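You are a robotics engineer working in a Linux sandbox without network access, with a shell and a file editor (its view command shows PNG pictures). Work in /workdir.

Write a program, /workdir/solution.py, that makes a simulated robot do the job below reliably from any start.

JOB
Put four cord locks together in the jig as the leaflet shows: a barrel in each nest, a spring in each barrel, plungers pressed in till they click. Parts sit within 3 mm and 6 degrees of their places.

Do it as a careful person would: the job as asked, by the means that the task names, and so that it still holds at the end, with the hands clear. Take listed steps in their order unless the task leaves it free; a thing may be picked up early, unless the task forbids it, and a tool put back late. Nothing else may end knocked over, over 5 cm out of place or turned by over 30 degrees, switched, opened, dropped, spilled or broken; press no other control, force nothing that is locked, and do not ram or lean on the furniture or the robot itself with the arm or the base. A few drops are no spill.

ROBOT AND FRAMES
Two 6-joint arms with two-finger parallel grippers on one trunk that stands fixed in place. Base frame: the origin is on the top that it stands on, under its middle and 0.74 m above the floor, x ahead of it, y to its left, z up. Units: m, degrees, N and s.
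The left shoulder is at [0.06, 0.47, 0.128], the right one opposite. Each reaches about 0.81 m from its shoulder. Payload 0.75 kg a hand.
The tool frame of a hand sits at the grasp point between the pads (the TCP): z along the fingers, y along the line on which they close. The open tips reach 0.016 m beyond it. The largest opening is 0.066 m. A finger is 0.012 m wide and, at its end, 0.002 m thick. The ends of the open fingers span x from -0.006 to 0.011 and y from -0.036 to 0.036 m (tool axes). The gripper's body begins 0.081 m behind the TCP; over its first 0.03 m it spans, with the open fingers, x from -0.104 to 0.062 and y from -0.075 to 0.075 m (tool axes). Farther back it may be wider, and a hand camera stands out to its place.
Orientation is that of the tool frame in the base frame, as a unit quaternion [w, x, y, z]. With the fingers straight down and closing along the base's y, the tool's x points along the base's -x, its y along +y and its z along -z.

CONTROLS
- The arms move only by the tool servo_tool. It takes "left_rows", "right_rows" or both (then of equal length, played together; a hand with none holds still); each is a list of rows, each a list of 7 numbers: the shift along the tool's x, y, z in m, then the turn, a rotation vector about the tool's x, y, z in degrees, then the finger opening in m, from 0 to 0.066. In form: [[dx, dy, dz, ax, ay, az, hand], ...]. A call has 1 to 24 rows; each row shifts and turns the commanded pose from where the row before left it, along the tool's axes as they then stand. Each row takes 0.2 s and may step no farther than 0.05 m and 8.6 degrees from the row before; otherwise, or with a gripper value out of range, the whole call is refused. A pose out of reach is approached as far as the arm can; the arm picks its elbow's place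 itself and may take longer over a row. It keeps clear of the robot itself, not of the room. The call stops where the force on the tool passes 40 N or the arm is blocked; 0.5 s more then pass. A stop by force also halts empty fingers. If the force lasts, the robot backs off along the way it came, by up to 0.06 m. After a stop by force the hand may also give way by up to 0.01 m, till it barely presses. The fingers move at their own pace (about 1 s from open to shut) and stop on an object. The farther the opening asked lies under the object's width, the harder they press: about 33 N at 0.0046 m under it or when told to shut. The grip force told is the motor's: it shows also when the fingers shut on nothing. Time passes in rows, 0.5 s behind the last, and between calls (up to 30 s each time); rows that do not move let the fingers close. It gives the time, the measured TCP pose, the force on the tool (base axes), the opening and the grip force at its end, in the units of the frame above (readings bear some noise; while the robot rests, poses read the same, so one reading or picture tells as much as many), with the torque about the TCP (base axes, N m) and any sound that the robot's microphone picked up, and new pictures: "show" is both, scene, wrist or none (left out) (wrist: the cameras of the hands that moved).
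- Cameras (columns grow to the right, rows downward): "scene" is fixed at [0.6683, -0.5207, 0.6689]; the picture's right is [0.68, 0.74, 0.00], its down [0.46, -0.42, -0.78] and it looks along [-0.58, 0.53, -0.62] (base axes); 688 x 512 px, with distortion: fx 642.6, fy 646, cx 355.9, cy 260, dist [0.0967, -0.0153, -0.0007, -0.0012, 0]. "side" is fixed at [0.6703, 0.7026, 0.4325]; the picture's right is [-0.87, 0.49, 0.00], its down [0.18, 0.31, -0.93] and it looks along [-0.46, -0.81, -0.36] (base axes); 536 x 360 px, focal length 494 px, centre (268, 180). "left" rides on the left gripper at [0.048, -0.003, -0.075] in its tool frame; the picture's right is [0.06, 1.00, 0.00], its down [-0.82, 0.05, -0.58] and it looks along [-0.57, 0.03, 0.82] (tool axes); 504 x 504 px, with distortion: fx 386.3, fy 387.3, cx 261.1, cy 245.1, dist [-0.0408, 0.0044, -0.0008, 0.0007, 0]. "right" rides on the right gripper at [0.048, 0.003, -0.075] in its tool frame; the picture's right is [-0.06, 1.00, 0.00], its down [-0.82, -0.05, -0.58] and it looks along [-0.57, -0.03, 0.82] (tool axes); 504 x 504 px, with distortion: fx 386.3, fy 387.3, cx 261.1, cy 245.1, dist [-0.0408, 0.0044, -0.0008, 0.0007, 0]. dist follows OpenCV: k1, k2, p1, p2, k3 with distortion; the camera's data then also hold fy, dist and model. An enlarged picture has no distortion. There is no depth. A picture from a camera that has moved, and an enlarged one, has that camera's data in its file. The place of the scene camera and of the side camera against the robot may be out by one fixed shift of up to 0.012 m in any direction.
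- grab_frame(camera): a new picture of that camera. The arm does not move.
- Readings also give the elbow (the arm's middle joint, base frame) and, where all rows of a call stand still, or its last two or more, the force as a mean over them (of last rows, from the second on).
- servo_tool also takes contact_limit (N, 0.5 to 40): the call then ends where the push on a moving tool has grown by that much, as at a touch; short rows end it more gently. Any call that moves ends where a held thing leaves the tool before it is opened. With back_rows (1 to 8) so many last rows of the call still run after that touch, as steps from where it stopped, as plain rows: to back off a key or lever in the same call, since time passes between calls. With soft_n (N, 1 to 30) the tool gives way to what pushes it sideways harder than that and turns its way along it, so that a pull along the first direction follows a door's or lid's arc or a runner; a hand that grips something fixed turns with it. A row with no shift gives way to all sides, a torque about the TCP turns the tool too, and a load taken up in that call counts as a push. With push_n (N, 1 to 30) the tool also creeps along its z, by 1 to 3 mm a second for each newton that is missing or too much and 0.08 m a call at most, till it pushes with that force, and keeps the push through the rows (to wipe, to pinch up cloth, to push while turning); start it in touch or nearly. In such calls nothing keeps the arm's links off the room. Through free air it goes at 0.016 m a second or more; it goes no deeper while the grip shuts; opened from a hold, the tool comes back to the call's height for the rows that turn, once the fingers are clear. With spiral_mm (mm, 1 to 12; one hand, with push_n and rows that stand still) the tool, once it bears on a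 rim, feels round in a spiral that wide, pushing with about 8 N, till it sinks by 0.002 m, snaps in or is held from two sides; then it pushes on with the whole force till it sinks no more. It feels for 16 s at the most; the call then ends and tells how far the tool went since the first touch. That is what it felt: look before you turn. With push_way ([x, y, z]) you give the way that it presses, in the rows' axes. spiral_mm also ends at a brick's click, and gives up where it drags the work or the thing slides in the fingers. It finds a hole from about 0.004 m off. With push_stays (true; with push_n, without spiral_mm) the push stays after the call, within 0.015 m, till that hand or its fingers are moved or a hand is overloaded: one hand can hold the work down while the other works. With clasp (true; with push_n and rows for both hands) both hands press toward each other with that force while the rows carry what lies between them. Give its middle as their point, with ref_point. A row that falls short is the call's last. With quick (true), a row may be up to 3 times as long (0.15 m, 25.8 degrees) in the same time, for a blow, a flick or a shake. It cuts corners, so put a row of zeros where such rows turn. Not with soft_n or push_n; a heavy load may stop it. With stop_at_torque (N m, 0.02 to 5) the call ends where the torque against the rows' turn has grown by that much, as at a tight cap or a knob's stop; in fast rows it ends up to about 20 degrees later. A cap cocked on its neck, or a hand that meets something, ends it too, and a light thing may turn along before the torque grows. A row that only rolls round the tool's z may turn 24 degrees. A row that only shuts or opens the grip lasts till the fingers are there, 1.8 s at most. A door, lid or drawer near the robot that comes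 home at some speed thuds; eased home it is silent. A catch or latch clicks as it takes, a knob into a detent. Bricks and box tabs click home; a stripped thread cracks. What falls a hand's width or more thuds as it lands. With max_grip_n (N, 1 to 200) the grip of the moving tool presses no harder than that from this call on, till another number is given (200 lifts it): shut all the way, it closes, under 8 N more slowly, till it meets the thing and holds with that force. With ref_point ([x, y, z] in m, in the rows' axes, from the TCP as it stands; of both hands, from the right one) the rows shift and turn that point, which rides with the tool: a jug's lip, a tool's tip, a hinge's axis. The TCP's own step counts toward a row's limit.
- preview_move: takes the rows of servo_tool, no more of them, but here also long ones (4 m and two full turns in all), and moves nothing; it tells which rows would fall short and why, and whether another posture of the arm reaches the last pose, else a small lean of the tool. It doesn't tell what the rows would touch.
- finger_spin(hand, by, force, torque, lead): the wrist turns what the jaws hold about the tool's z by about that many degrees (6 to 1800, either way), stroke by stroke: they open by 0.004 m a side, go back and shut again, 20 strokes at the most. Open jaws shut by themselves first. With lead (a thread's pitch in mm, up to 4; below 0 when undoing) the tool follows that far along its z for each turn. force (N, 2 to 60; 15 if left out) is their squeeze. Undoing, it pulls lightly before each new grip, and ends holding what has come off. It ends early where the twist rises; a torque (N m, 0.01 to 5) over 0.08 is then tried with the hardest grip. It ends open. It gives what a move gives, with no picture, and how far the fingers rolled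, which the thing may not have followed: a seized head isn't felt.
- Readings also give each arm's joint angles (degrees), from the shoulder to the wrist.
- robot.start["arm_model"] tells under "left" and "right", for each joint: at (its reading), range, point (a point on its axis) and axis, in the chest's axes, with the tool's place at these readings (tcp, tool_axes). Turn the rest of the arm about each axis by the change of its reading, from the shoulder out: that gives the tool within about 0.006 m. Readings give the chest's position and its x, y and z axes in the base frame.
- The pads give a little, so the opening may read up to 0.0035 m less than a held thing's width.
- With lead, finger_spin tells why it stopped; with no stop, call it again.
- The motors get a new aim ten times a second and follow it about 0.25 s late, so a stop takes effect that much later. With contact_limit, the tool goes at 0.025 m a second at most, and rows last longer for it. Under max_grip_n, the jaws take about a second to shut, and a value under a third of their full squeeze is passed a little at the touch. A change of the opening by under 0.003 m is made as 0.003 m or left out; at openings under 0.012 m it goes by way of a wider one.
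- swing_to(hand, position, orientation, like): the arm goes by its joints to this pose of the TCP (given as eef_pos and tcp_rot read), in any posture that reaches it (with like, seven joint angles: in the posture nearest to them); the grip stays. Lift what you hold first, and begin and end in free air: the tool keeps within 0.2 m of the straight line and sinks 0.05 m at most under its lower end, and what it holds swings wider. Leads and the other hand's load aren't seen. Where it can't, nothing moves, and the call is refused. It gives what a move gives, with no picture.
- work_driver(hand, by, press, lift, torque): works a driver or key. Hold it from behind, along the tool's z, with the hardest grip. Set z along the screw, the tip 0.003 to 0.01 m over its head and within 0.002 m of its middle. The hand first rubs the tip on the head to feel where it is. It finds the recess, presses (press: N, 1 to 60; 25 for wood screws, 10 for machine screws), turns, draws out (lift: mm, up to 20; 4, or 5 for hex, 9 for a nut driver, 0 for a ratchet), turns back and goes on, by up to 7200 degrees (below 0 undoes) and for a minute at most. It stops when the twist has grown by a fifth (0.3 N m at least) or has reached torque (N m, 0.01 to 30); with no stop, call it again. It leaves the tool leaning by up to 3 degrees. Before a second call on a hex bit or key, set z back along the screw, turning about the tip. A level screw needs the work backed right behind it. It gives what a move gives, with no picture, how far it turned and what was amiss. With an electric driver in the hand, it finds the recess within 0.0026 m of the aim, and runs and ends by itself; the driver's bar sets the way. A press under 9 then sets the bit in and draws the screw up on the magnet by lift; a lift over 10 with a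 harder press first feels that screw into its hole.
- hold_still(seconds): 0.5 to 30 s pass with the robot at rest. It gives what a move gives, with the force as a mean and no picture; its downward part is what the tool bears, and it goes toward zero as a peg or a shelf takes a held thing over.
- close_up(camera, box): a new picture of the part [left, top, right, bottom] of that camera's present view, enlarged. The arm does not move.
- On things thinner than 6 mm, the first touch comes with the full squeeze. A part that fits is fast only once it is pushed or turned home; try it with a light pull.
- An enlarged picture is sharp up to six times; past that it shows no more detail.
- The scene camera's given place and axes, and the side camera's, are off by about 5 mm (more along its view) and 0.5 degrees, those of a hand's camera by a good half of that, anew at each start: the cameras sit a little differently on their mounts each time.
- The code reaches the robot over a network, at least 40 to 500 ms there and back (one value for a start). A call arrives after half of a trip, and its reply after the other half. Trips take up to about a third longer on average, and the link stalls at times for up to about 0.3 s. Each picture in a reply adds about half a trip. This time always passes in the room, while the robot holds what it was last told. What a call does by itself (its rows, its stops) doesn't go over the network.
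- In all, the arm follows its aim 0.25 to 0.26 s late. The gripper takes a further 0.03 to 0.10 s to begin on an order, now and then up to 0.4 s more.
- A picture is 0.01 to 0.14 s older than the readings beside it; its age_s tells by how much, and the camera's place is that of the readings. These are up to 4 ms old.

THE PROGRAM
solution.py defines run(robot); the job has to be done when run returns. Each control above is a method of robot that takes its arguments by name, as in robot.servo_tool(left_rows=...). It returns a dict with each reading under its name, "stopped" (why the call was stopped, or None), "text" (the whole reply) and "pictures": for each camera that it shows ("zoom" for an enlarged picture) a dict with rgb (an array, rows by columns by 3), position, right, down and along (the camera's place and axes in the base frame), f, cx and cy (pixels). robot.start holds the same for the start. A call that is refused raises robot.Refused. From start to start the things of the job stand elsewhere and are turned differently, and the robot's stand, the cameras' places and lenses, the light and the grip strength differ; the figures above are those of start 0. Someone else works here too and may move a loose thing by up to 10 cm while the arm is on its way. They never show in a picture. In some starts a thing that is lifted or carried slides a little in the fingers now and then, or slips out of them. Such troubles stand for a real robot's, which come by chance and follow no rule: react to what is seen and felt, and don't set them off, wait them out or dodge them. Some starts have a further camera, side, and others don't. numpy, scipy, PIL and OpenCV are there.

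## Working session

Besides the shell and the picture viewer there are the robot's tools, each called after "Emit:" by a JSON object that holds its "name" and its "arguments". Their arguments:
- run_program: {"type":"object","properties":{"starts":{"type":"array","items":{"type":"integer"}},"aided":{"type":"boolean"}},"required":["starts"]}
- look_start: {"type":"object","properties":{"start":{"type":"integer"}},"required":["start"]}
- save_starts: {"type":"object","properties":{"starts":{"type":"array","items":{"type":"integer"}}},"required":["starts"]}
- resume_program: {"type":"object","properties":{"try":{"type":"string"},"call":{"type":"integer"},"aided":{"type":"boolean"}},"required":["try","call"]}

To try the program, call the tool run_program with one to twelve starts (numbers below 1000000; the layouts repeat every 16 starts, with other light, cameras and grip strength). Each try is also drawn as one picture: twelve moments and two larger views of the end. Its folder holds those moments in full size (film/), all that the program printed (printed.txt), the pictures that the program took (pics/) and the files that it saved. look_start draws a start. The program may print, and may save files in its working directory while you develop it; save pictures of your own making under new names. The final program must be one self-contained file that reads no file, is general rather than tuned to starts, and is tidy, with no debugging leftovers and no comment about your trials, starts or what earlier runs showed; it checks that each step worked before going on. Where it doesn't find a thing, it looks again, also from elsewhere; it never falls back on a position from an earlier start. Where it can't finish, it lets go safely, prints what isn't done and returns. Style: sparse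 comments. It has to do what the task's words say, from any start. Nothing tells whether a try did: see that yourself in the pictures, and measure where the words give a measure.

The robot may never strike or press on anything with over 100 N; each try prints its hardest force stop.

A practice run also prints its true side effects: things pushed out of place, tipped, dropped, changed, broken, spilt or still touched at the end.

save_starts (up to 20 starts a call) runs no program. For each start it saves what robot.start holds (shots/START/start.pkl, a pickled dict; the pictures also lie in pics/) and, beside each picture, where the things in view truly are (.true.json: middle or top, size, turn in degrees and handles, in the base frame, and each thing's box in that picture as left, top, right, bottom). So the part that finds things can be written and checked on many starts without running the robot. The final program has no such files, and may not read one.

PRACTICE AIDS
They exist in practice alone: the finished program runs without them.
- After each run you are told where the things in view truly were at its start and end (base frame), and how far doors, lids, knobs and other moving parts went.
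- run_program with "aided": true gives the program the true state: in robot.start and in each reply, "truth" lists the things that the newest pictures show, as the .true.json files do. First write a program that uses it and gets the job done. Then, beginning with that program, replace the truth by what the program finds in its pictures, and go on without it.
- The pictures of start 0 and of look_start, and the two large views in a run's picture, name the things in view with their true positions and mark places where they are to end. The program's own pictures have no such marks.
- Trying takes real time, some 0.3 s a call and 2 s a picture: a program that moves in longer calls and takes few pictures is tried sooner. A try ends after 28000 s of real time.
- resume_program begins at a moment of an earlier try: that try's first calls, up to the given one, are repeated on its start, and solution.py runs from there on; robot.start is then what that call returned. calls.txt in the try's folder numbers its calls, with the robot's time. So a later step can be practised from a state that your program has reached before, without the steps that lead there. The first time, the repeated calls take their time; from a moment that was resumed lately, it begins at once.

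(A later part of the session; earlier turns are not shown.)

```bash
cd /workdir && cat src/a_geom.py src/b_shape.py src/c_view.py
```

```text
"""Assembles four cord locks in the jig: barrels, then springs, then plungers.

The arms' readings are only roughly right, so every grasp and every insertion is steered by
the hand camera: shape models are fitted to the edges in its picture, which gives the part and
its target in one frame.
"""
import copy
import functools
import itertools
import re

import cv2
import numpy as np
from scipy import ndimage
from scipy.spatial.transform import Rotation

MM = 0.001
DEG = np.pi / 180
UP = np.array([0.0, 0.0, 1.0])
DOWN = np.diag([-1.0, 1.0, -1.0])
WIDE = 0.066


# ---------------------------------------------------------------- poses

def pose(position=(0, 0, 0), rotation=None):
    T = np.eye(4)
    T[:3, 3] = position
    if rotation is not None:
        T[:3, :3] = rotation
    return T


def turn(vector):
    return Rotation.from_rotvec(vector).as_matrix()


def about(axis, angle):
    c, s, zero = np.cos(angle), np.sin(angle), np.zeros_like(angle, float)
    rows = [[c, zero, s], [zero, zero + 1, zero], [-s, zero, c]] if axis == 'y' else \
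        [[c, -s, zero], [s, c, zero], [zero, zero, zero + 1]]
    return np.moveaxis(np.array(rows), (0, 1), (-2, -1))


def rotvec(R):
    return Rotation.from_matrix(R[:3, :3]).as_rotvec()


def upright(x, y, z=0.0, yaw=0.0):
    return pose((x, y, z), turn(UP * yaw))


def inv(T):
    return pose(-T[:3, :3].T @ T[:3, 3], T[:3, :3].T)


def apply(T, points):
    return np.asarray(points) @ T[:3, :3].T + T[:3, 3]


def carried(poses, points):
    return points[..., :3] @ np.swapaxes(poses[:, :3, :3], 1, 2) + poses[:, None, :3, 3]


def twist(T):
    return np.r_[T[:3, 3], rotvec(T)]


def untwist(v):
    return pose(v[:3], turn(v[3:]))


def shifted(T, shift):
    T = T.copy()
    T[..., :3, 3] += shift
    return T


def between(A, B, share):
    return pose(A[:3, 3] + share * (B[:3, 3] - A[:3, 3]), A[:3, :3] @ turn(share * rotvec(inv(A) @ B)))


def yaw_of(T):
    return np.arctan2(T[1, 0] - T[0, 1], T[0, 0] + T[1, 1])


def lean_of(T):
    return np.arccos(np.clip(T[2, 2], -1, 1))


def tilt_of(tools):
    return np.arccos(np.clip(-tools[..., 2, 2], -1, 1))


def spread_of(shift, angle):
    return np.r_[np.broadcast_to(shift, 3) * MM, np.broadcast_to(angle, 3) * DEG]


def norm(v):
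    return np.linalg.norm(v, axis=-1)


def unit(v):
    return v / np.maximum(norm(v), 1e-12)[..., None]


# ---------------------------------------------------------------- shapes

class Shape:
    """A skin over rounded rectangles (half x, half y, corner radius, z; mm), listed from the outside in.
    A cord hole (half y, z, radius) shows as a circle on both long sides."""

    def __init__(self, rings, steps=3, creases=(), hole=None):
        rings = np.array(rings, float) * MM
        quarter = np.repeat(np.arange(4), steps + 1)
        angle = (quarter + np.tile(np.linspace(0, 1, steps + 1), 4)) * np.pi / 2
        side = np.array([(1, 1), (-1, 1), (-1, -1), (1, -1)])[quarter]
        grid = np.array([np.c_[side * (hx - r + 1e-6, hy - r + 1e-6) + r * np.c_[np.cos(angle), np.sin(angle)],
                               np.full(len(angle), z)] for hx, hy, r, z in rings])
        ahead = np.roll(grid, -1, axis=1)
        quads = np.stack([grid[:-1], ahead[:-1], ahead[1:], grid[1:]], axis=2)
        normals = unit(np.cross(quads[:, :, 2] - quads[:, :, 0], quads[:, :, 3] - quads[:, :, 1]))
        closed = np.concatenate([np.broadcast_to(-UP, normals[:1].shape), normals,
                                 np.broadcast_to(UP, normals[:1].shape)])
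        crease = np.zeros(grid.shape[:2], bool)
        crease[list(creases)] = True
        self.vertices = grid.reshape(-1, 3)
        self.quads, self.normals = quads.reshape(-1, 4, 3), normals.reshape(-1, 3)
        self.start = np.concatenate([grid, grid[:-1]]).reshape(-1, 3)
        self.end = np.concatenate([ahead, grid[1:]]).reshape(-1, 3)
        self.faces = np.stack([np.concatenate([closed[:-1], np.roll(normals, 1, axis=1)]).reshape(-1, 3),
                               np.concatenate([closed[1:], normals]).reshape(-1, 3)], axis=1)
        self.crease = np.r_[crease.ravel(), np.zeros(len(self.normals), bool)]
        for sign in (1, -1) if hole else ():
            circle = (about('y', np.arange(12) * np.pi / 6) @ UP * hole[2] + (0, sign * hole[0], hole[1])) * MM
            self.start, self.end = np.r_[self.start, circle], np.r_[self.end, np.roll(circle, 1, axis=0)]
            self.faces = np.r_[self.faces, np.tile((0, sign, 0), (12, 2, 1))]
            self.crease = np.r_[self.crease, np.ones(12, bool)]
        for (hx, hy, radius, z), sign in (rings[-1], 1), (rings[0], -1):
            x, y = np.array([hx, hy]) - 0.3 * radius * (sign < 0)
            self.quads = np.r_[self.quads, [[(x, y, z), (-x, y, z), (-x, -y, z), (x, -y, z)][::sign]]]
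            self.normals = np.r_[self.normals, [UP * sign]]

    def edges(self, eye):
        """Indices of the outlines and creases that face the eye."""
        facing = np.einsum('nkj,nj->nk', self.faces, eye - self.start) > 0
        outline = facing[:, 0] != facing[:, 1]
        return np.flatnonzero(outline | (self.crease & facing.all(1)))

    def hides(self, points, eye):
        front = np.einsum('nj,nj->n', self.normals, eye - self.quads[:, 0]) > 0
        quads, normals = self.quads[front], self.normals[front]
        rays = unit(eye - points)
        reach = (np.einsum('nj,nj->n', normals, quads[:, 0]) - points @ normals.T) / (rays @ normals.T + 1e-12)
        hit = reach > 0.3 * MM
        for k in range(4):
            inward = np.cross(normals, quads[:, (k + 1) % 4] - quads[:, k])
            hit &= points @ inward.T + reach * (rays @ inward.T) >= np.einsum('nj,nj->n', inward, quads[:, k])
        return hit.any(1)


class Wire:
    """Bare lines that are always in sight."""

    def __init__(self, lines):
        self.start, self.end, self.vertices = lines[:, 0], lines[:, 1], lines.reshape(-1, 3)

    def edges(self, eye):
        return np.arange(len(self.start))

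    def hides(self, points, eye):
        return np.zeros(len(points), bool)


def finger_lines(opening):
    """Outer ridge, tip and inner ridge of each finger in the tool's frame."""
    lines = np.array([[(8.5, 2.5, 15.5), (14.7, 14.3, -14)], [(8.5, 0, 15.5), (-1.2, 0, 15.5)],
                      [(-1.2, 0, 15.5), (-15.2, 3.8, -24)]]) * MM + (0, opening / 2, 0)
    return np.r_[lines, lines * (1, -1, 1)]


def hand_points(opening):
    """Points on the hand in the tool's frame, each with the room it needs."""
    half = opening / 2 / MM
    finger = [(x, half + y, z, room) for z, xs, ys, room in
              ((15.5, (-1, 8.5), (0, 2.5), 1), (0, (-7, 12), (1.5, 9), 3), (-14, (-12, 15), (3, 14.5), 4),
               (-40, (-21, 20), (5, 25), 7), (-66, (-30, 27), (5, 40), 9)) for x in xs for y in ys]
    rail = [(x, y, z, 10) for x in (-35, 0, 35) for y in (25, max(55, half + 42)) for z in (-81, -120)]
    bracket = [(x, y, z, 10) for x, z in ((-70, -81), (-104, -88), (-104, -120), (-80, -150), (62, -72), (62, -100))
               for y in (0, 24)]
    wrist = [(x, y, z, 10) for x, y in ((-38, 0), (-27, 27), (0, 38), (27, 27), (38, 0)) for z in (-160, -205)]
    points = np.array(finger + rail + bracket + wrist) * MM
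    return np.r_[points, points * (1, -1, 1, 1)]


class Kind:
    """A sort of part. In mm: the half sizes of its head and its foot, its height, how high up the fingers take it,
    and above the jig's plate the rim that it enters, its foot when it is let go and its foot at the end.
    `bar` is the score from which a patch of a picture counts as one; `falls` are the leans and rolls (degrees)
    in which it may lie when it has fallen over."""

    def __init__(self, name, shape, head, foot, height, hold, rim, release, seat, bar, falls):
        self.name, self.shape, self.bar, self.head, self.foot = name, shape, bar, np.array(head) * MM, np.array(foot) * MM
        self.height, self.hold, self.rim, self.release, self.seat = np.array([height, hold, rim, release, seat]) * MM
        self.round = head[0] == head[1]
        self.middle = UP * self.height / 2
        self.corners = np.array([(x * half[0], y * half[1], z, MM) for half, z in ((self.foot, 0), (self.head, self.height))
                                 for x in (-1, 1) for y in (-1, 1)])
        self.rests = []
        for lean, roll in np.array([(0, 0), *falls]) * DEG:
            R = about('y', lean) @ about('z', roll)
            self.rests.append(pose(-R @ self.middle - UP * ((shape.vertices - self.middle) @ R[2]).min(), R))


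BARREL = Kind('barrel', Shape([(11.4, 9.9, 2.8, 0), (12, 10.5, 3.4, 0.6), (12, 10.5, 3.4, 31.4), (11.4, 9.9, 2.8, 32),
                               (9.85, 8.25, 2.5, 32), (8.75, 7.15, 1.4, 30.9), (8.75, 7.15, 1.4, 14)],
                              creases=(0, 2, 5), hole=(10.5, 24.75, 4.05)),
              head=(12, 10.5), foot=(12, 10.5), height=32, hold=22, rim=11.6, release=0.5, seat=0, bar=1.48,
              falls=[(90, 0), (90, 90), (180, 0), (90, 45), (90, -45)])
SPRING = Kind('spring', Shape([(5.8, 5.8, 5.8, 0.7), (6.3, 6.3, 6.3, 1.2), (6.3, 6.3, 6.3, 14.8), (5.8, 5.8, 5.8, 15.3),
                               (5.3, 5.3, 5.3, 14.8), (5.3, 5.3, 5.3, 1.2)], steps=5, creases=(5,)),
              head=(6.3, 6.3), foot=(6.3, 6.3), height=16, hold=13.5, rim=32, release=23.5, seat=3, bar=1.6,
              falls=[(90, 90)])
PLUNGER = Kind('plunger', Shape([(7.8, 6.1, 1.4, 0), (8.4, 6.7, 2, 0.6), (8.4, 6.7, 2, 20), (10.5, 9, 3, 20),
                                 (10.5, 9, 3, 26.5), (9, 7.5, 1.5, 28)], creases=(0, 4, 5), hole=(6.7, 9.75, 4)),
               head=(10.5, 9), foot=(8.4, 6.7), height=28, hold=24, rim=32, release=21.5, seat=19, bar=1.5,
               falls=[(84, 0), (84, 90), (180, 0)])
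KINDS = BARREL, SPRING, PLUNGER
NEST = Shape([(17.5, 16, 2.5, 0), (17.5, 16, 2.5, 11.6), (13.85, 12.35, 1, 11.6), (12.35, 10.85, 0.2, 10.1),
              (12.35, 10.85, 0.2, 0)], creases=(1, 3))
PAD = np.array([3, 0, 13]) * MM
PITCH, PLATE, PLATE_HALF, NEST_DEPTH = 56 * MM, 10 * MM, np.array([132, 30]) * MM, 11.6 * MM
NESTS = [upright((k - 1.5) * PITCH, 0) for k in range(4)]


# ---------------------------------------------------------------- pictures

class View:
    """One picture with its lens and the camera's pose."""
    BORDER = 60

    def __init__(self, picture):
        self.rgb = np.asarray(picture['rgb'], np.uint8)
        self.pose = pose(picture['position'], Rotation.from_matrix(
            np.array([picture['right'], picture['down'], picture['along']]).T).as_matrix())
        self.f = np.array([picture['f'], picture.get('fy', picture['f'])], float)
        self.centre = np.array([picture['cx'], picture['cy']], float) - 0.5
        self.dist = np.array(picture.get('dist', np.zeros(5)), float)
        self.size = np.array(self.rgb.shape[1::-1])
        self.tone = cv2.GaussianBlur(np.log(self.rgb.astype(np.float32) + 20), (0, 0), 0.6)
        self.blind = np.zeros(self.rgb.shape[:2], np.uint8)

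    def ridges(self):
        """For eight directions, where the picture has an edge across that direction."""
        dx, dy = (cv2.Sobel(self.tone, cv2.CV_32F, *order, scale=1.4 / 8) for order in ((1, 0), (0, 1)))
        maps = []
        for angle in np.arange(8) * np.pi / 8:
            slope = (dx * np.float32(np.cos(angle)) + dy * np.float32(np.sin(angle))) ** 2
            slope = slope[..., 0] + slope[..., 1] + slope[..., 2]
            clear = slope / (slope + 0.08 ** 2) * (self.blind == 0)
            maps.append(np.pad(cv2.GaussianBlur(clear, (0, 0), 1.2) - cv2.GaussianBlur(clear, (0, 0), 5), self.BORDER))
        return maps

    def table(self):
        """The pixels that surely show the bare green top, and those that do so with its glare and deep shade."""
        tone = cv2.GaussianBlur(self.tone, (0, 0), 1.2)
        red, green, blue = np.moveaxis(tone, 2, 0)
        tint, greenish = green - (red + blue) / 2, (green > red - 0.03) & (green >= blue) & (self.blind == 0)
        likely = greenish & (tint > 0.08)
        if likely.mean() < 0.02:
            return likely & False, likely & False
        sure = likely & (tint > 0.5 * np.median(tint[likely])) & (green > np.median(green[likely]) - 0.7)
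        smooth = greenish & ((tint > 0.015) | (self.rgb[..., 1] > 245)) \
            & (norm(np.concatenate(np.gradient(tone, axis=(0, 1)), axis=2)) < 0.043)
        count, patches = cv2.connectedComponents(cv2.morphologyEx(smooth.astype(np.uint8), cv2.MORPH_OPEN, disc(7)))
        joined = np.bincount(patches[sure], minlength=count) > 0.15 * np.bincount(patches.ravel(), minlength=count)
        return sure, sure | (joined[patches] & (patches > 0))

    def slim(self):
        """A copy that keeps only what mapping needs."""
        view = copy.copy(self)
        view.table, view.rgb, view.tone, view.ridges = self.table, None, None, None
        return view

    def project(self, points):
        """Pixels of points given in the camera's frame."""
        x, y = np.clip(points[:, :2] / np.maximum(points[:, 2:], 1e-4), -1.6, 1.6).T
        k1, k2, p1, p2, k3 = self.dist
        r2 = x * x + y * y
        gain = 1 + r2 * (k1 + r2 * (k2 + r2 * k3))
        return np.c_[x * gain + 2 * p1 * x * y + p2 * (r2 + 2 * x * x),
                     y * gain + 2 * p2 * x * y + p1 * (r2 + 2 * y * y)] * self.f + self.centre

    def rays(self, pixels):
        matrix = np.array([[self.f[0], 0, self.centre[0]], [0, self.f[1], self.centre[1]], [0, 0, 1]])
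        flat = cv2.undistortPoints(np.array(pixels, float).reshape(-1, 1, 2), matrix, self.dist)[:, 0]
        return np.c_[flat, np.ones(len(flat))]

    def on_plane(self, pixels, height):
        rays = self.rays(pixels) @ self.pose[:3, :3].T
        return self.pose[:3, 3] + rays * (height - self.pose[2, 3]) / np.minimum(rays[:, 2:], -0.05)

    def mask_fingers(self, tool, opening):
        self.blind = np.zeros_like(self.blind)
        for outer, tip, inner in self.project(apply(tool, finger_lines(opening).reshape(-1, 3))).reshape(2, 3, 2, 2):
            ends = [line[0] + 1000 * unit(line[1] - line[0]) for line in (inner, outer)]
            cv2.fillPoly(self.blind, [np.array([outer[0], *tip, *ends], np.int32)], 1)
        self.blind = cv2.dilate(self.blind, np.ones((7, 7), np.uint8))
        for stale in ('ridges', 'table'):
            self.__dict__.pop(stale, None)

    def sees(self, pixels, margin=3):
        inside = ((pixels >= margin) & (pixels <= self.size - 1 - margin)).all(1)
        col, row = np.clip(np.round(pixels).astype(int), 0, self.size - 1).T
        return inside & (self.blind[row, col] == 0)


def sample(image, pixels):
    pixels = pixels.astype(np.float32)
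    return cv2.remap(image, pixels[..., 0], pixels[..., 1], cv2.INTER_LINEAR, borderMode=cv2.BORDER_REPLICATE)


def disc(diameter):
    return cv2.getStructuringElement(cv2.MORPH_ELLIPSE, (int(diameter) | 1,) * 2)


class Outline:
    """Points on the visible edges of a rigid group [(shape, place in the group)] standing at T in the camera."""

    def __init__(self, view, group, T, others=(), spacing=4.0):
        points, along, edge = [], [], []
        for number, (shape, place) in enumerate(group):
            ids = shape.edges(inv(T @ place)[:3, 3])
            start, end = apply(place, shape.start[ids]), apply(place, shape.end[ids])
            length = norm(view.project(apply(T, end)) - view.project(apply(T, start)))
            count = np.minimum(np.round(length / spacing + 0.2), 60).astype(int)
            which = np.repeat(np.arange(len(ids)), count)
            share = (np.arange(len(which)) - np.repeat(np.cumsum(count) - count, count) + 0.5) / count[which]
            points.append(start[which] + share[:, None] * (end - start)[which])
            along.append(unit(end - start)[which])
            edge.append(ids[which] + 10000 * number)
        points, along, edge = np.concatenate(points), np.concatenate(along), np.concatenate(edge)
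        seen = apply(T, points)
        keep = view.sees(view.project(seen)) & (seen[:, 2] > 0.02)
        for shape, at in [(shape, T @ place) for shape, place in group] + list(others):
            pixels, cover = view.project(seen), view.project(apply(at, shape.vertices))
            near = keep & ((pixels >= cover.min(0) - 1) & (pixels <= cover.max(0) + 1)).all(1)
            if near.any():
                keep[near] = ~shape.hides(apply(inv(at), seen[near]), inv(at)[:3, 3])
        self.view, self.points, self.along, self.edge = view, points[keep], along[keep], edge[keep]

    def pixels(self, T):
        return self.view.project(apply(T, self.points))

    def normals(self, T):
        step = unit(self.view.project(apply(T, self.points + self.along * 1e-4)) - self.pixels(T))
        return np.c_[step[:, 1], -step[:, 0]]

    def slopes(self, T, offsets):
        """Contrast across each point at the given offsets, averaged with its neighbours on the same edge."""
        pixels, normals = self.pixels(T), self.normals(T)
        spots = pixels[:, None] + offsets[None, :, None] * normals[:, None]
        slope = sample(self.view.tone, spots + 0.7 * normals[:, None]) - \
            sample(self.view.tone, spots - 0.7 * normals[:, None])
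        total, count = slope.copy(), np.ones(len(slope))
        for k in (-2, -1, 1, 2):
            same = np.roll(self.edge, k) == self.edge
            total[same] += np.roll(slope, k, axis=0)[same]
            count += same
        return norm(total) / count[:, None]

    def jacobian(self, T):
        pixels, normals = self.pixels(T), self.normals(T)
        return np.stack([np.einsum('nj,nj->n', self.pixels(T @ untwist(step)) - pixels, normals)
                         for step in np.eye(6) * 1e-5], axis=1) / 1e-5

    def misses(self, T, reach):
        """For each point the offset to the likeliest edge in the picture, and how clear that edge is."""
        offsets = np.arange(-reach - 1, reach + 1.01, 0.5)
        slope = self.slopes(T, offsets)
        inner = slope[:, 1:-1]
        peak = (inner >= slope[:, :-2]) & (inner > slope[:, 2:])
        worth = peak * inner / (inner + 0.15) * np.exp(-0.5 * (offsets[1:-1] / (0.6 * reach)) ** 2)
        best = worth.argmax(1) + 1
        low, mid, high = (slope[np.arange(len(slope)), best + k] for k in (-1, 0, 1))
        miss = offsets[best] + 0.25 * np.clip((high - low) / np.maximum(2 * mid - low - high, 1e-6), -2, 2)
        return miss, (worth.max(1) > 0) * mid ** 2 / (mid ** 2 + 0.06 ** 2)


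class Fit:
    """Moves a group from T until its edges lie on the picture's. `spread` tells how far T may be off."""

    def __init__(self, view, group, T, spread, others=(), reaches=(8, 6, 4, 3, 2, 2), prior=None):
        prior = T if prior is None else prior
        stiffness = np.diag(np.asarray(spread, float) ** -2)
        self.T, self.support, self.count, self.cov = T, 0.0, 0, np.linalg.inv(stiffness)
        for reach in reaches:
            outline = Outline(view, group, T, others)
            if len(outline.points) < 12:
                return
            miss, clear = outline.misses(T, reach)
            J, off, step = outline.jacobian(T), twist(inv(prior) @ T), np.zeros(6)
            for width in np.linspace(0.6, 0.25, 5) * reach:
                weight = clear / (1 + ((miss - J @ step) / width) ** 2) ** 2 / (0.6 * reach) ** 2
                normal = J.T @ (J * weight[:, None]) + stiffness
                step = np.linalg.solve(normal, J.T @ (weight * miss) - stiffness @ off)
            T = T @ untwist(step)
        self.T, self.count, self.cov = T, len(miss), np.linalg.inv(normal)
        self.support = float(np.mean(clear * np.exp(-0.5 * ((miss - J @ step) / 0.7) ** 2)))

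    def evidence(self):
        return (self.support - 0.35) * np.sqrt(self.count)


def search(view, group, seeds, spread, others=(), radius=20, keep=3, prior=None):
    """Slides each seed's outline over the picture, fits from the best few places and returns the best fit."""
    found, width = [], 2 * radius + 1
    for T in seeds:
        outline = Outline(view, group, T, others)
        if len(outline.points) < 12:
            continue
        normals = outline.normals(T)
        ways = np.round(np.arctan2(normals[:, 1], normals[:, 0]) / (np.pi / 8)).astype(int) % 8
        corners = np.round(outline.pixels(T)).astype(int) + View.BORDER - radius
        score = sum(view.ridges[way][row:row + width, col:col + width] for way, (col, row) in zip(ways, corners))
        depth = apply(T, outline.points)[:, 2].mean()
        for row, col in np.argwhere((score == ndimage.maximum_filter(score, 7)) & (score >= 0.6 * score.max())):
            shift = np.r_[(np.array([col, row]) - radius) / view.f * depth, 0]
            found.append((score[row, col] / (len(ways) + 10), shifted(T, shift), T if prior is None else prior))
    found.sort(key=lambda entry: -entry[0])
    fits = [Fit(view, group, start, spread, others, prior=centre) for _, start, centre in found[:keep]]
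    return max(fits, key=Fit.evidence, default=None)
```

```bash
cd /workdir && cat src/d_kin.py src/e_arm.py src/f_room.py
```

```text
# ---------------------------------------------------------------- kinematics

class Chain:
    """Joints: heading, upper arm's lean, elbow, forearm roll, wrist pitch, wrist roll."""

    def __init__(self, model, chest):
        points = np.array(model['point'], float)
        self.shoulder = points[1] + chest
        self.upper, self.fore = norm(points[3] - points[1]), norm(points[5] - points[3])
        self.hand = norm(np.array(model['tcp']) - points[5])

    def forward(self, q):
        """The tool's pose for one set of joints or for many."""
        q = np.asarray(q).T
        R = about('z', q[0]) @ about('y', q[1])
        elbow = self.shoulder + R[..., 2] * self.upper
        R = R @ about('y', q[2])
        wrist = elbow + R[..., 2] * self.fore
        R = R @ about('z', q[3]) @ about('y', q[4]) @ about('z', q[5])
        T = np.zeros(R.shape[:-2] + (4, 4))
        T[..., :3, :3], T[..., :3, 3], T[..., 3, 3] = R, wrist + R[..., 2] * self.hand, 1
        return T

    def inverse(self, T):
        """Joints for one pose or for many; one that is out of reach gives a stretched elbow."""
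        x, y, z = (T[..., :3, 3] - T[..., :3, 2] * self.hand - self.shoulder).T
        out = np.hypot(x, y)
        bend = np.arccos(np.clip((out ** 2 + z ** 2 - self.upper ** 2 - self.fore ** 2)
                                 / (2 * self.upper * self.fore), -1, 1))
        lean = np.arctan2(out, z) - np.arctan2(self.fore * np.sin(bend), self.upper + self.fore * np.cos(bend))
        heading = np.arctan2(y, x)
        R = np.swapaxes(about('z', heading) @ about('y', lean + bend), -1, -2) @ T[..., :3, :3]
        return np.array([heading, lean, bend, np.arctan2(R[..., 1, 2], R[..., 0, 2]),
                         np.arccos(np.clip(R[..., 2, 2], -1, 1)), np.arctan2(R[..., 2, 1], -R[..., 2, 0])]).T


# ---------------------------------------------------------------- arms

class Trouble(Exception):
    """A step did not go as planned."""


class Barred(Trouble):
    """The robot would not go that way."""


class Calibration:
    """Kalman filter for what parts each arm's readings from the truth, and for the jig's place."""
    ARM = np.r_[np.full(6, 2 * DEG), 3 * DEG, 3 * DEG, DEG, DEG, spread_of(1.5, 0.3)]

    def __init__(self):
        self.state = np.zeros(2 * len(self.ARM) + 3)
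        self.cov = np.diag(np.r_[self.ARM, self.ARM, 0.3, 0.3, 1] ** 2)

    def jig(self, state=None):
        x, y, yaw = (self.state if state is None else state)[-3:]
        return upright(x, y, PLATE, yaw)

    def guesses(self, count):
        return np.random.default_rng(0).multivariate_normal(self.state, self.cov, count)

    def update(self, residual, noise):
        state = self.state
        for _ in range(3):
            miss = residual(state)
            J = np.array([residual(state + step) - miss for step in np.eye(len(state)) * 1e-6]).T / 1e-6
            miss = miss + J @ (self.state - state)
            weight = np.linalg.inv(J @ self.cov @ J.T + noise)
            gain = self.cov @ J.T @ weight
            state = self.state - gain @ miss
        if miss @ weight @ miss > 40:
            return False
        cov = self.cov - gain @ J @ self.cov
        self.state, self.cov = state, (cov + cov.T) / 2
        return True


class Friction:
    """How far each joint's command has to lead the joint, by posture and by the way it moves; learnt on the go."""
    SCALE = np.array([0.15, 0.6, 0.4, 0.1, 0.25, 0.2])[:, None, None] * DEG

    def __init__(self):
        self.weights = np.array([(0, 0, 0.2, 0), (-1, -1.6, 1.1, 0.45), (-0.2, 0, 0.5, 0), (0, 0, 0.1, 0),
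                                 (0, 0, 0.35, 0), (0, 0, 0.25, 0)]) * DEG
        self.cov = np.eye(4) * self.SCALE ** 2

    @staticmethod
    def terms(q, way):
        out = np.full(6, np.sin(q[1]) - 0.5)
        return np.c_[np.ones(6), out, way, way * out]

    def lead(self, q, way):
        return (self.weights * self.terms(q, way)).sum(1)

    def learn(self, q, way, lead):
        for joint in np.flatnonzero(way):
            terms, scale = self.terms(q, way)[joint], self.SCALE[joint, 0, 0]
            cov = self.cov[joint] + np.diag([1, 0, 1, 0]) * (0.06 * scale) ** 2
            gain = cov @ terms / (terms @ cov @ terms + (0.12 * scale) ** 2)
            self.weights[joint] += gain * (lead[joint] - self.weights[joint] @ terms)
            self.cov[joint] = cov - np.outer(gain, terms @ cov)


class Arm:
    """One arm. Poses and joints given to it are true ones; it turns them into what the motors should read."""
    STILL = np.array([0.03, 0.03, 0.04, 0.1, 0.08, 0.15]) * DEG
    SOFT = np.array([1, 1, 1, 4, 4, 4])
    PACE = np.array([4, 4, 5, 7, 7, 7.5]) * DEG

    def __init__(self, robot, name, calibration):
        self.robot, self.name, self.calibration = robot, name, calibration
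        self.side = 1 if name == 'left' else -1
        self.terms = slice(0, 16) if name == 'left' else slice(16, 32)
        self.chain = Chain(robot.start['arm_model'][name], np.array(robot.start['chest position']))
        self.friction = Friction()
        self.clicks, self.barred, self.astray, self.way_out = 0, [], False, None
        self.take(robot.start)
        self.command = self.chain.forward(self.read)
        self.mount = inv(self.command) @ View(robot.start['pictures'][name]).pose
        self.mount_known, self.sightings = False, 0
        self.grip = WIDE
        self.load, self.hold, self.width, self.parked = None, None, None, False

    def take(self, reply):
        w, x, y, z = reply[self.name + '_tcp_rot']
        self.read = self.chain.inverse(pose(reply[self.name + '_eef_pos'], Rotation.from_quat([x, y, z, w]).as_matrix()))
        self.opening, self.force = reply[self.name + '_opening'], np.array(reply[self.name + '_ft_force'])
        self.reply = reply
        self.clicks += bool(re.search(r'heard:.*(snap|click)', reply.get('text', '')))

    def bend(self, q, state=None):
        """What each joint truly stands at beyond its reading: an offset and a sag under load."""
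        terms = (self.calibration.state if state is None else state)[self.terms]
        _, lean, elbow, roll, pitch, _ = np.asarray(q).T
        fore = self.chain.fore * np.sin(lean + elbow)
        loads = (0 * lean, self.chain.upper * np.sin(lean) + fore - 0.4, fore - 0.29, np.sin(roll) * np.sin(pitch),
                 np.sin(lean + elbow + pitch), 0 * lean)
        return terms[:6] + np.r_[0, terms[6:10], 0] * np.transpose(loads)

    @property
    def q(self):
        return self.read + self.bend(self.read)

    def tool(self, state=None, read=None):
        terms = (self.calibration.state if state is None else state)[self.terms]
        read = self.read if read is None else read
        return self.chain.forward(read + self.bend(read, state)) @ untwist(terms[10:])

    def joints(self, T):
        return self.chain.inverse(T @ inv(untwist(self.calibration.state[self.terms][10:])))

    def reading(self, q):
        return q - self.bend(q - self.bend(q - self.bend(q)))

    def swing(self, q):
        """Goes to a nearby pose by an absolute order, after which the commanded pose is known again."""
        read = self.reading(q)
        goal = self.chain.forward(read + self.friction.lead(read, np.zeros(6)))
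        try:
            self.take(self.robot.swing_to(hand=self.name, position=goal[:3, 3].tolist(), orientation=np.roll(
                Rotation.from_matrix(goal[:3, :3]).as_quat(), 1).tolist(), like=self.reply[self.name + '_joint angles']))
        except self.robot.Refused as refusal:
            raise Trouble(str(refusal)) from None
        self.command, self.astray = goal, False
        self.check()

    def check(self):
        cut_short = 'out of reach' in self.reply['text']
        if cut_short or self.reply['stopped']:
            self.command, self.astray = self.chain.forward(self.read), True
            if cut_short or 'blocked' in self.reply['stopped']:
                self.barred.append(self.q)
            raise Trouble(self.reply['stopped'] or 'the %s hand fell short' % self.name)

    def drive(self, aims):
        rows, poses = [], [self.command]
        for goal in self.chain.forward(aims):
            start, step = poses[-1], twist(inv(poses[-1]) @ goal)
            count = int(max(norm(step[:3]) / 0.047, norm(step[3:]) / (8.3 * DEG))) + 1
            for k in range(count):
                # The robot rounds each row, so the commanded pose is kept up with rounded steps.
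                step = twist(inv(poses[-1]) @ between(start, goal, (k + 1) / count))
                shift, angles = step[:3].round(4), (step[3:] / DEG).round(2)
                poses.append(poses[-1] @ pose(shift, turn(angles * DEG)))
                rows.append([*shift.tolist(), *angles.tolist(), float(self.grip)])
        for first in range(0, len(rows), 24):
            order = {self.name + '_rows': rows[first:first + 24]}
            short = len(rows) > 4 and re.search(r'fall short: rows? (\d+)', self.robot.preview_move(**order)['text'])
            if short:
                read = self.chain.inverse(poses[first + int(short[1])])
                self.barred.append(read + self.bend(read))
                raise Barred('the %s hand would fall short' % self.name)
            self.take(self.robot.servo_tool(**order))
            self.command = poses[min(first + 24, len(rows))]
            self.check()

    def follow(self, path, free=True):
        """Runs through joint positions, leading each joint by its friction, and then takes the lead off."""
        anchor, way, aims = self.read, np.zeros(6), []
        for read in map(self.reading, path):
            moving = np.abs(read - anchor) > self.STILL
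            way, anchor = np.where(moving, np.sign(read - anchor), way), np.where(moving, read, anchor)
            if not aims:
                aims.append(self.read + self.friction.lead(self.read, way))
            aims.append(read + self.friction.lead(read, way))
        self.drive(aims + [aims[-1]] * 2 + [read + self.friction.lead(read, np.zeros(6))])
        if np.abs(read - self.read).max() > 4 * DEG:
            self.astray = True
            raise Trouble('the %s arm is not where it was sent' % self.name)
        if free:
            self.friction.learn(read, way, aims[-1] - self.read)

    def travel(self, corners):
        corners = np.array([self.q, *corners])
        marks = np.r_[0, np.cumsum(np.abs(np.diff(corners, axis=0) / self.PACE).max(1) + 1e-6)]
        steps = np.r_[0.3, 0.7, np.ones(max(int(marks[-1]) - 1, 0)), 0.7, 0.3]
        at = np.cumsum(steps) / steps.sum() * marks[-1]
        self.follow(np.array([np.interp(at, marks, joint) for joint in corners.T]).T)

    def line(self, T, step=8 * MM, free=True):
        start = self.tool()
        gap = twist(inv(start) @ T)
        count = int(max(norm(gap[:3]), norm(gap[3:]) * 0.1) / step) + 1
        self.follow([self.joints(between(start, T, (k + 1) / count)) for k in range(count)], free)

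    def lower(self, T, way=UP, touch=0.0, step=2.5 * MM, give=7 * MM):
        """Comes down to a pose from the given direction, in steps that each make up for the last one's error.
        Nearer than `touch`, what a step falls short by turns into a push, until that reaches `give` or a click
        is heard. Returns the distance that is left."""
        def joints(distance):
            return self.joints(shifted(T, way * distance))

        def remaining():
            return (self.tool() - T)[:3, 3] @ way

        if self.way_out is None:
            self.way_out = self.tool()
        left, clicks, owed = remaining(), self.clicks, 0.0
        ahead, course = max(left - step, 0), joints(0) - self.q
        # A joint that is ahead waits for the others: to turn back it would have to cross its whole friction.
        steady = np.sign(course) * (np.abs(course) > 0.5 * DEG)

        def onward(moves):
            return np.where(moves * steady < 0, 0, moves)

        moves = onward(joints(ahead) - self.q)
        ways = np.where(steady, steady, np.sign(moves) * (np.abs(moves) > self.STILL))
        aim = self.read + moves + self.friction.lead(self.read, ways)
        levers = (self.chain.forward(self.q + np.eye(6) * 1e-4) - self.chain.forward(self.q))[:, :3, 3] @ way / 1e-4
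        push = -levers * self.SOFT / (levers ** 2 @ self.SOFT)
        for _ in range(int((left + give) / step) + 12):
            self.drive([aim] * 2)
            was, left = left, remaining()
            short, before = left - ahead, ahead
            owed = 0 if left < touch <= was else max(owed + short, 0)
            note('   lower', round(left / MM, 1), round(owed / MM, 1), (self.tool() - shifted(T, way * left))[:2, 3] / MM, norm(rotvec(inv(T) @ self.tool())) / DEG, self.force)
            stuck = owed > (give if left < touch else 20 * MM) and short > step / 2
            if left < 0.7 * MM or stuck or self.clicks > clicks or self.force[2] > 34:
                break
            ahead = max(min(left - step, ahead), 0)
            if left < touch and short > 0:
                aim = aim + joints(ahead) - joints(before) + push * short + 0.7 * (joints(left) - self.q)
            else:
                aim = aim + onward(joints(ahead) - self.q)
        return left

    def relax(self):
        self.drive([self.read + self.friction.lead(self.read, np.zeros(6))] * 2)

    def back_out(self):
        """Returns to where the last descent began."""
        if self.way_out is not None:
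            self.line(self.way_out, free=False)
            self.way_out = None

    def set_fingers(self, opening):
        self.grip = opening
        self.drive([self.chain.inverse(self.command)] * 2)

    def look(self):
        view = View(self.robot.grab_frame(camera=self.name)['pictures'][self.name])
        if not self.mount_known:
            self.find_fingers(view)
        view.pose = self.tool() @ self.mount
        view.mask_fingers(inv(self.mount), self.opening)
        return view

    def find_fingers(self, view):
        """The fingertips in the picture tell how the camera sits on the hand."""
        group, given = [(Wire(finger_lines(self.opening)), np.eye(4))], inv(self.mount)
        seeds = [shifted(given, given[:3, 3] * farther) for farther in np.linspace(-0.14, 0.14, 15)]
        fit = search(view, group, seeds, spread_of(3, 0.3), radius=35, prior=given)
        if fit and fit.support > 0.75:
            self.mount, self.mount_known = inv(fit.T), True


# ---------------------------------------------------------------- free space

class Room:
    """What the hands keep clear of. Where no bare top has been seen, something tall may stand;
    beyond the shoulders there may be a wall."""
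    CELL, TALL, STEEP, BEHIND, SIDE = 6 * MM, 0.275, 3.5, 0.078, 0.555
    LOW, HIGH = np.array([-170, -30, 12, -80, 12, -168]) * DEG, np.array([170, 76, 160, 80, 121, 168]) * DEG
    TRUNK = [(0, 0, 0.048, 0.045), (0, 0, 0.04, 0.1), (0.06, 0.47, 0.1, 0.025), (0.06, -0.47, 0.1, 0.025),
             (0.06, 0.47, 0.06, 0.17), (0.06, -0.47, 0.06, 0.17)]
    # The robot keeps its hand, taken as wide open, off its trunk and out of these balls round the arm's foot.
    BALLS, OPEN_HAND = np.array([(0.042, 0.428, 0.063, 0.074), (0.105, 0.43, 0.06, 0.061)]), hand_points(WIDE)
    MAST = np.array([0, 0, 0.097]), unit(np.array([-0.162, 0, 0.476])), 0.02

    def __init__(self):
        self.cells = np.stack(np.meshgrid(np.arange(-0.3, 0.65, self.CELL), np.arange(-0.6, 0.6, self.CELL), 0,
                                          indexing='ij'), axis=-1)[:, :, 0]
        self.looks, self.random = np.zeros(self.cells.shape[:2]), np.random.default_rng(0)
        self.erase()

    def erase(self):
        self.bare = np.zeros(self.looks.shape, bool)
        for x, y, radius, _ in self.TRUNK:
            self.clear(upright(x, y), 1.5 * radius)

    @staticmethod
    def shown(view, camera, cells):
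        """How well (0 to 1) a part on each cell is seen from a camera pose."""
        points = apply(inv(camera), cells.reshape(-1, 3) + BARREL.middle)
        around = points + np.array([(1, 0, 0), (-1, 0, 0), (0, 1, 0), (0, -1, 0)])[:, None] * 0.02
        whole = view.sees(view.project(around.reshape(-1, 3))).reshape(4, -1).all(0) & (points[:, 2] > 0)
        sharp = np.clip((0.56 - norm(points)) / 0.26, 0, 1) ** 1.5 * (camera[2, 3] > 0.5 * norm(points))
        return (sharp * whole).reshape(cells.shape[:-1])

    def add(self, view):
        points, shape = apply(inv(view.pose), self.cells.reshape(-1, 3)), self.bare.shape
        pixels = view.project(points)
        seen = view.sees(pixels, 8) & (points[:, 2] > 0) & (norm(points) < min(0.6, 2 * view.pose[2, 3]))
        green = sample(view.table[0].astype(np.float32), pixels.reshape(*shape, 2)) > 0.9
        self.mark(ndimage.binary_opening(green & seen.reshape(shape)))

    def clear(self, T, radius):
        self.mark(norm(self.cells[..., :2] - T[:2, 3]) < radius)

    def widen(self, spot):
        """Takes the unseen top near a spot as free one cell farther in."""
        self.mark((self.inside < 1.5 * self.CELL) & (norm(self.cells[..., :2] - spot[:2]) < 0.17))

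    def mark(self, bare):
        self.bare |= bare
        self.inside = self.CELL * (ndimage.distance_transform_edt(~self.bare) - ndimage.distance_transform_edt(self.bare))

    def depth(self, spots):
        """How far inside the unseen part of the top each spot lies; below 0 on bare top."""
        index = np.moveaxis(spots[..., :2] - self.cells[0, 0, :2], -1, 0) / self.CELL
        return ndimage.map_coordinates(self.inside, index, order=1, mode='nearest')

    @staticmethod
    def beside(points, posts):
        """How far each point is from the nearest of some upright cylinders: x, y, radius, height."""
        x, y, z = np.moveaxis(points, -1, 0)
        return np.min([np.maximum(np.hypot(x - a, y - b) - radius, z - height) for a, b, radius, height in posts], axis=0)

    def clearance(self, arm, qs, points, posts):
        """Per set of joints, the room to spare (m) for the given points of the hand and for the joints."""
        qs = np.asarray(qs)
        at = carried(arm.chain.forward(qs), points)
        x, y, z = np.moveaxis(at, -1, 0)
        # Something tall, like the leaflet, leans away from the robot; its sides are upright.
        foot = np.stack([x - np.sign(x - arm.chain.shoulder[0]) * z / self.STEEP, y], axis=-1)
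        gap = np.minimum(z, np.maximum(-np.minimum(self.depth(at), self.depth(foot)), z - self.TALL))
        gap = np.minimum.reduce([gap, self.SIDE - np.abs(y), self.beside(at, self.TRUNK + list(posts))])
        base, axis, radius = self.MAST
        gap = np.minimum(gap, norm(np.cross(at - base, axis)) - radius)
        read = qs - arm.bend(qs)
        spread = carried(arm.chain.forward(read), self.OPEN_HAND) * (1, arm.side, 1)
        own = np.minimum((norm(spread[:, :, None] - self.BALLS[:, :3]) - self.BALLS[:, 3]).min(2),
                         self.beside(spread, self.TRUNK[:2]) + MM) - self.OPEN_HAND[:, 3]
        limits = np.minimum(read - self.LOW, self.HIGH - read).min(1)
        for q in arm.barred:
            limits = np.minimum(limits, np.abs(qs - q).max(1) - 3 * DEG)
        # An upper arm that leans back sweeps the space behind the shoulder, which no camera shows.
        back, heading = np.maximum(11 * DEG - qs[:, 1], 0), -arm.side * qs[:, 0]
        behind = (0.32 * np.sin(back) + 0.02) * np.sin(heading) + 0.03 * np.abs(np.cos(heading))
        return np.minimum.reduce([(gap - points[..., 3]).min(1), own.min(1), np.where(limits < 0, 0.3 * limits, 1),
                                  self.BEHIND - behind])

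    def route(self, arm, goal, points, posts):
        """Corners of a clear path in joint space from where the arm is."""
        start, random = arm.q, self.random
        ends = self.clearance(arm, [start, goal], points, posts)

        def cost(corners):
            legs = [np.linspace(a, b, int(np.abs((b - a) / arm.PACE).max() * 2.5) + 2)
                    for a, b in zip([start, *corners], corners)]
            qs = np.concatenate(legs)
            tips = arm.chain.forward(qs)[:, :3, 3]
            wanted = np.minimum.reduce([np.full(len(qs), 12 * MM), ends[0] + 0.15 * norm(tips - tips[0]),
                                        ends[1] + 0.15 * norm(tips - tips[-1])])
            room = self.clearance(arm, qs, points, posts)
            short = (wanted - room).max()
            return len(qs) / 100 + max(short, 0) / MM, short, room.min()

        best = [goal]
        score, short, least = cost(best)
        for attempt in range(400):
            if short < 0.5 * MM and (attempt == 0 or attempt > 80):
                break
            corners = start + np.sort(random.uniform(0, 1, 2))[:, None] * (goal - start)
            if len(best) > 1:
                corners += (best[:-1] - corners) * random.choice((0, 0.8, 1))
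            stray = random.normal(size=(2, 6)) * (10, 10, 12, 3, 10, 25) * DEG * random.choice((0.1, 0.3, 0.6, 1.5))
            corners = [*(corners + stray), goal]
            trial = cost(corners)
            if trial[0] < score:
                best, (score, short, least) = corners, trial
        if least < min(ends[0], 0) - 2 * MM:
            raise Trouble('no clear way for the %s arm' % arm.name)
        return best
```

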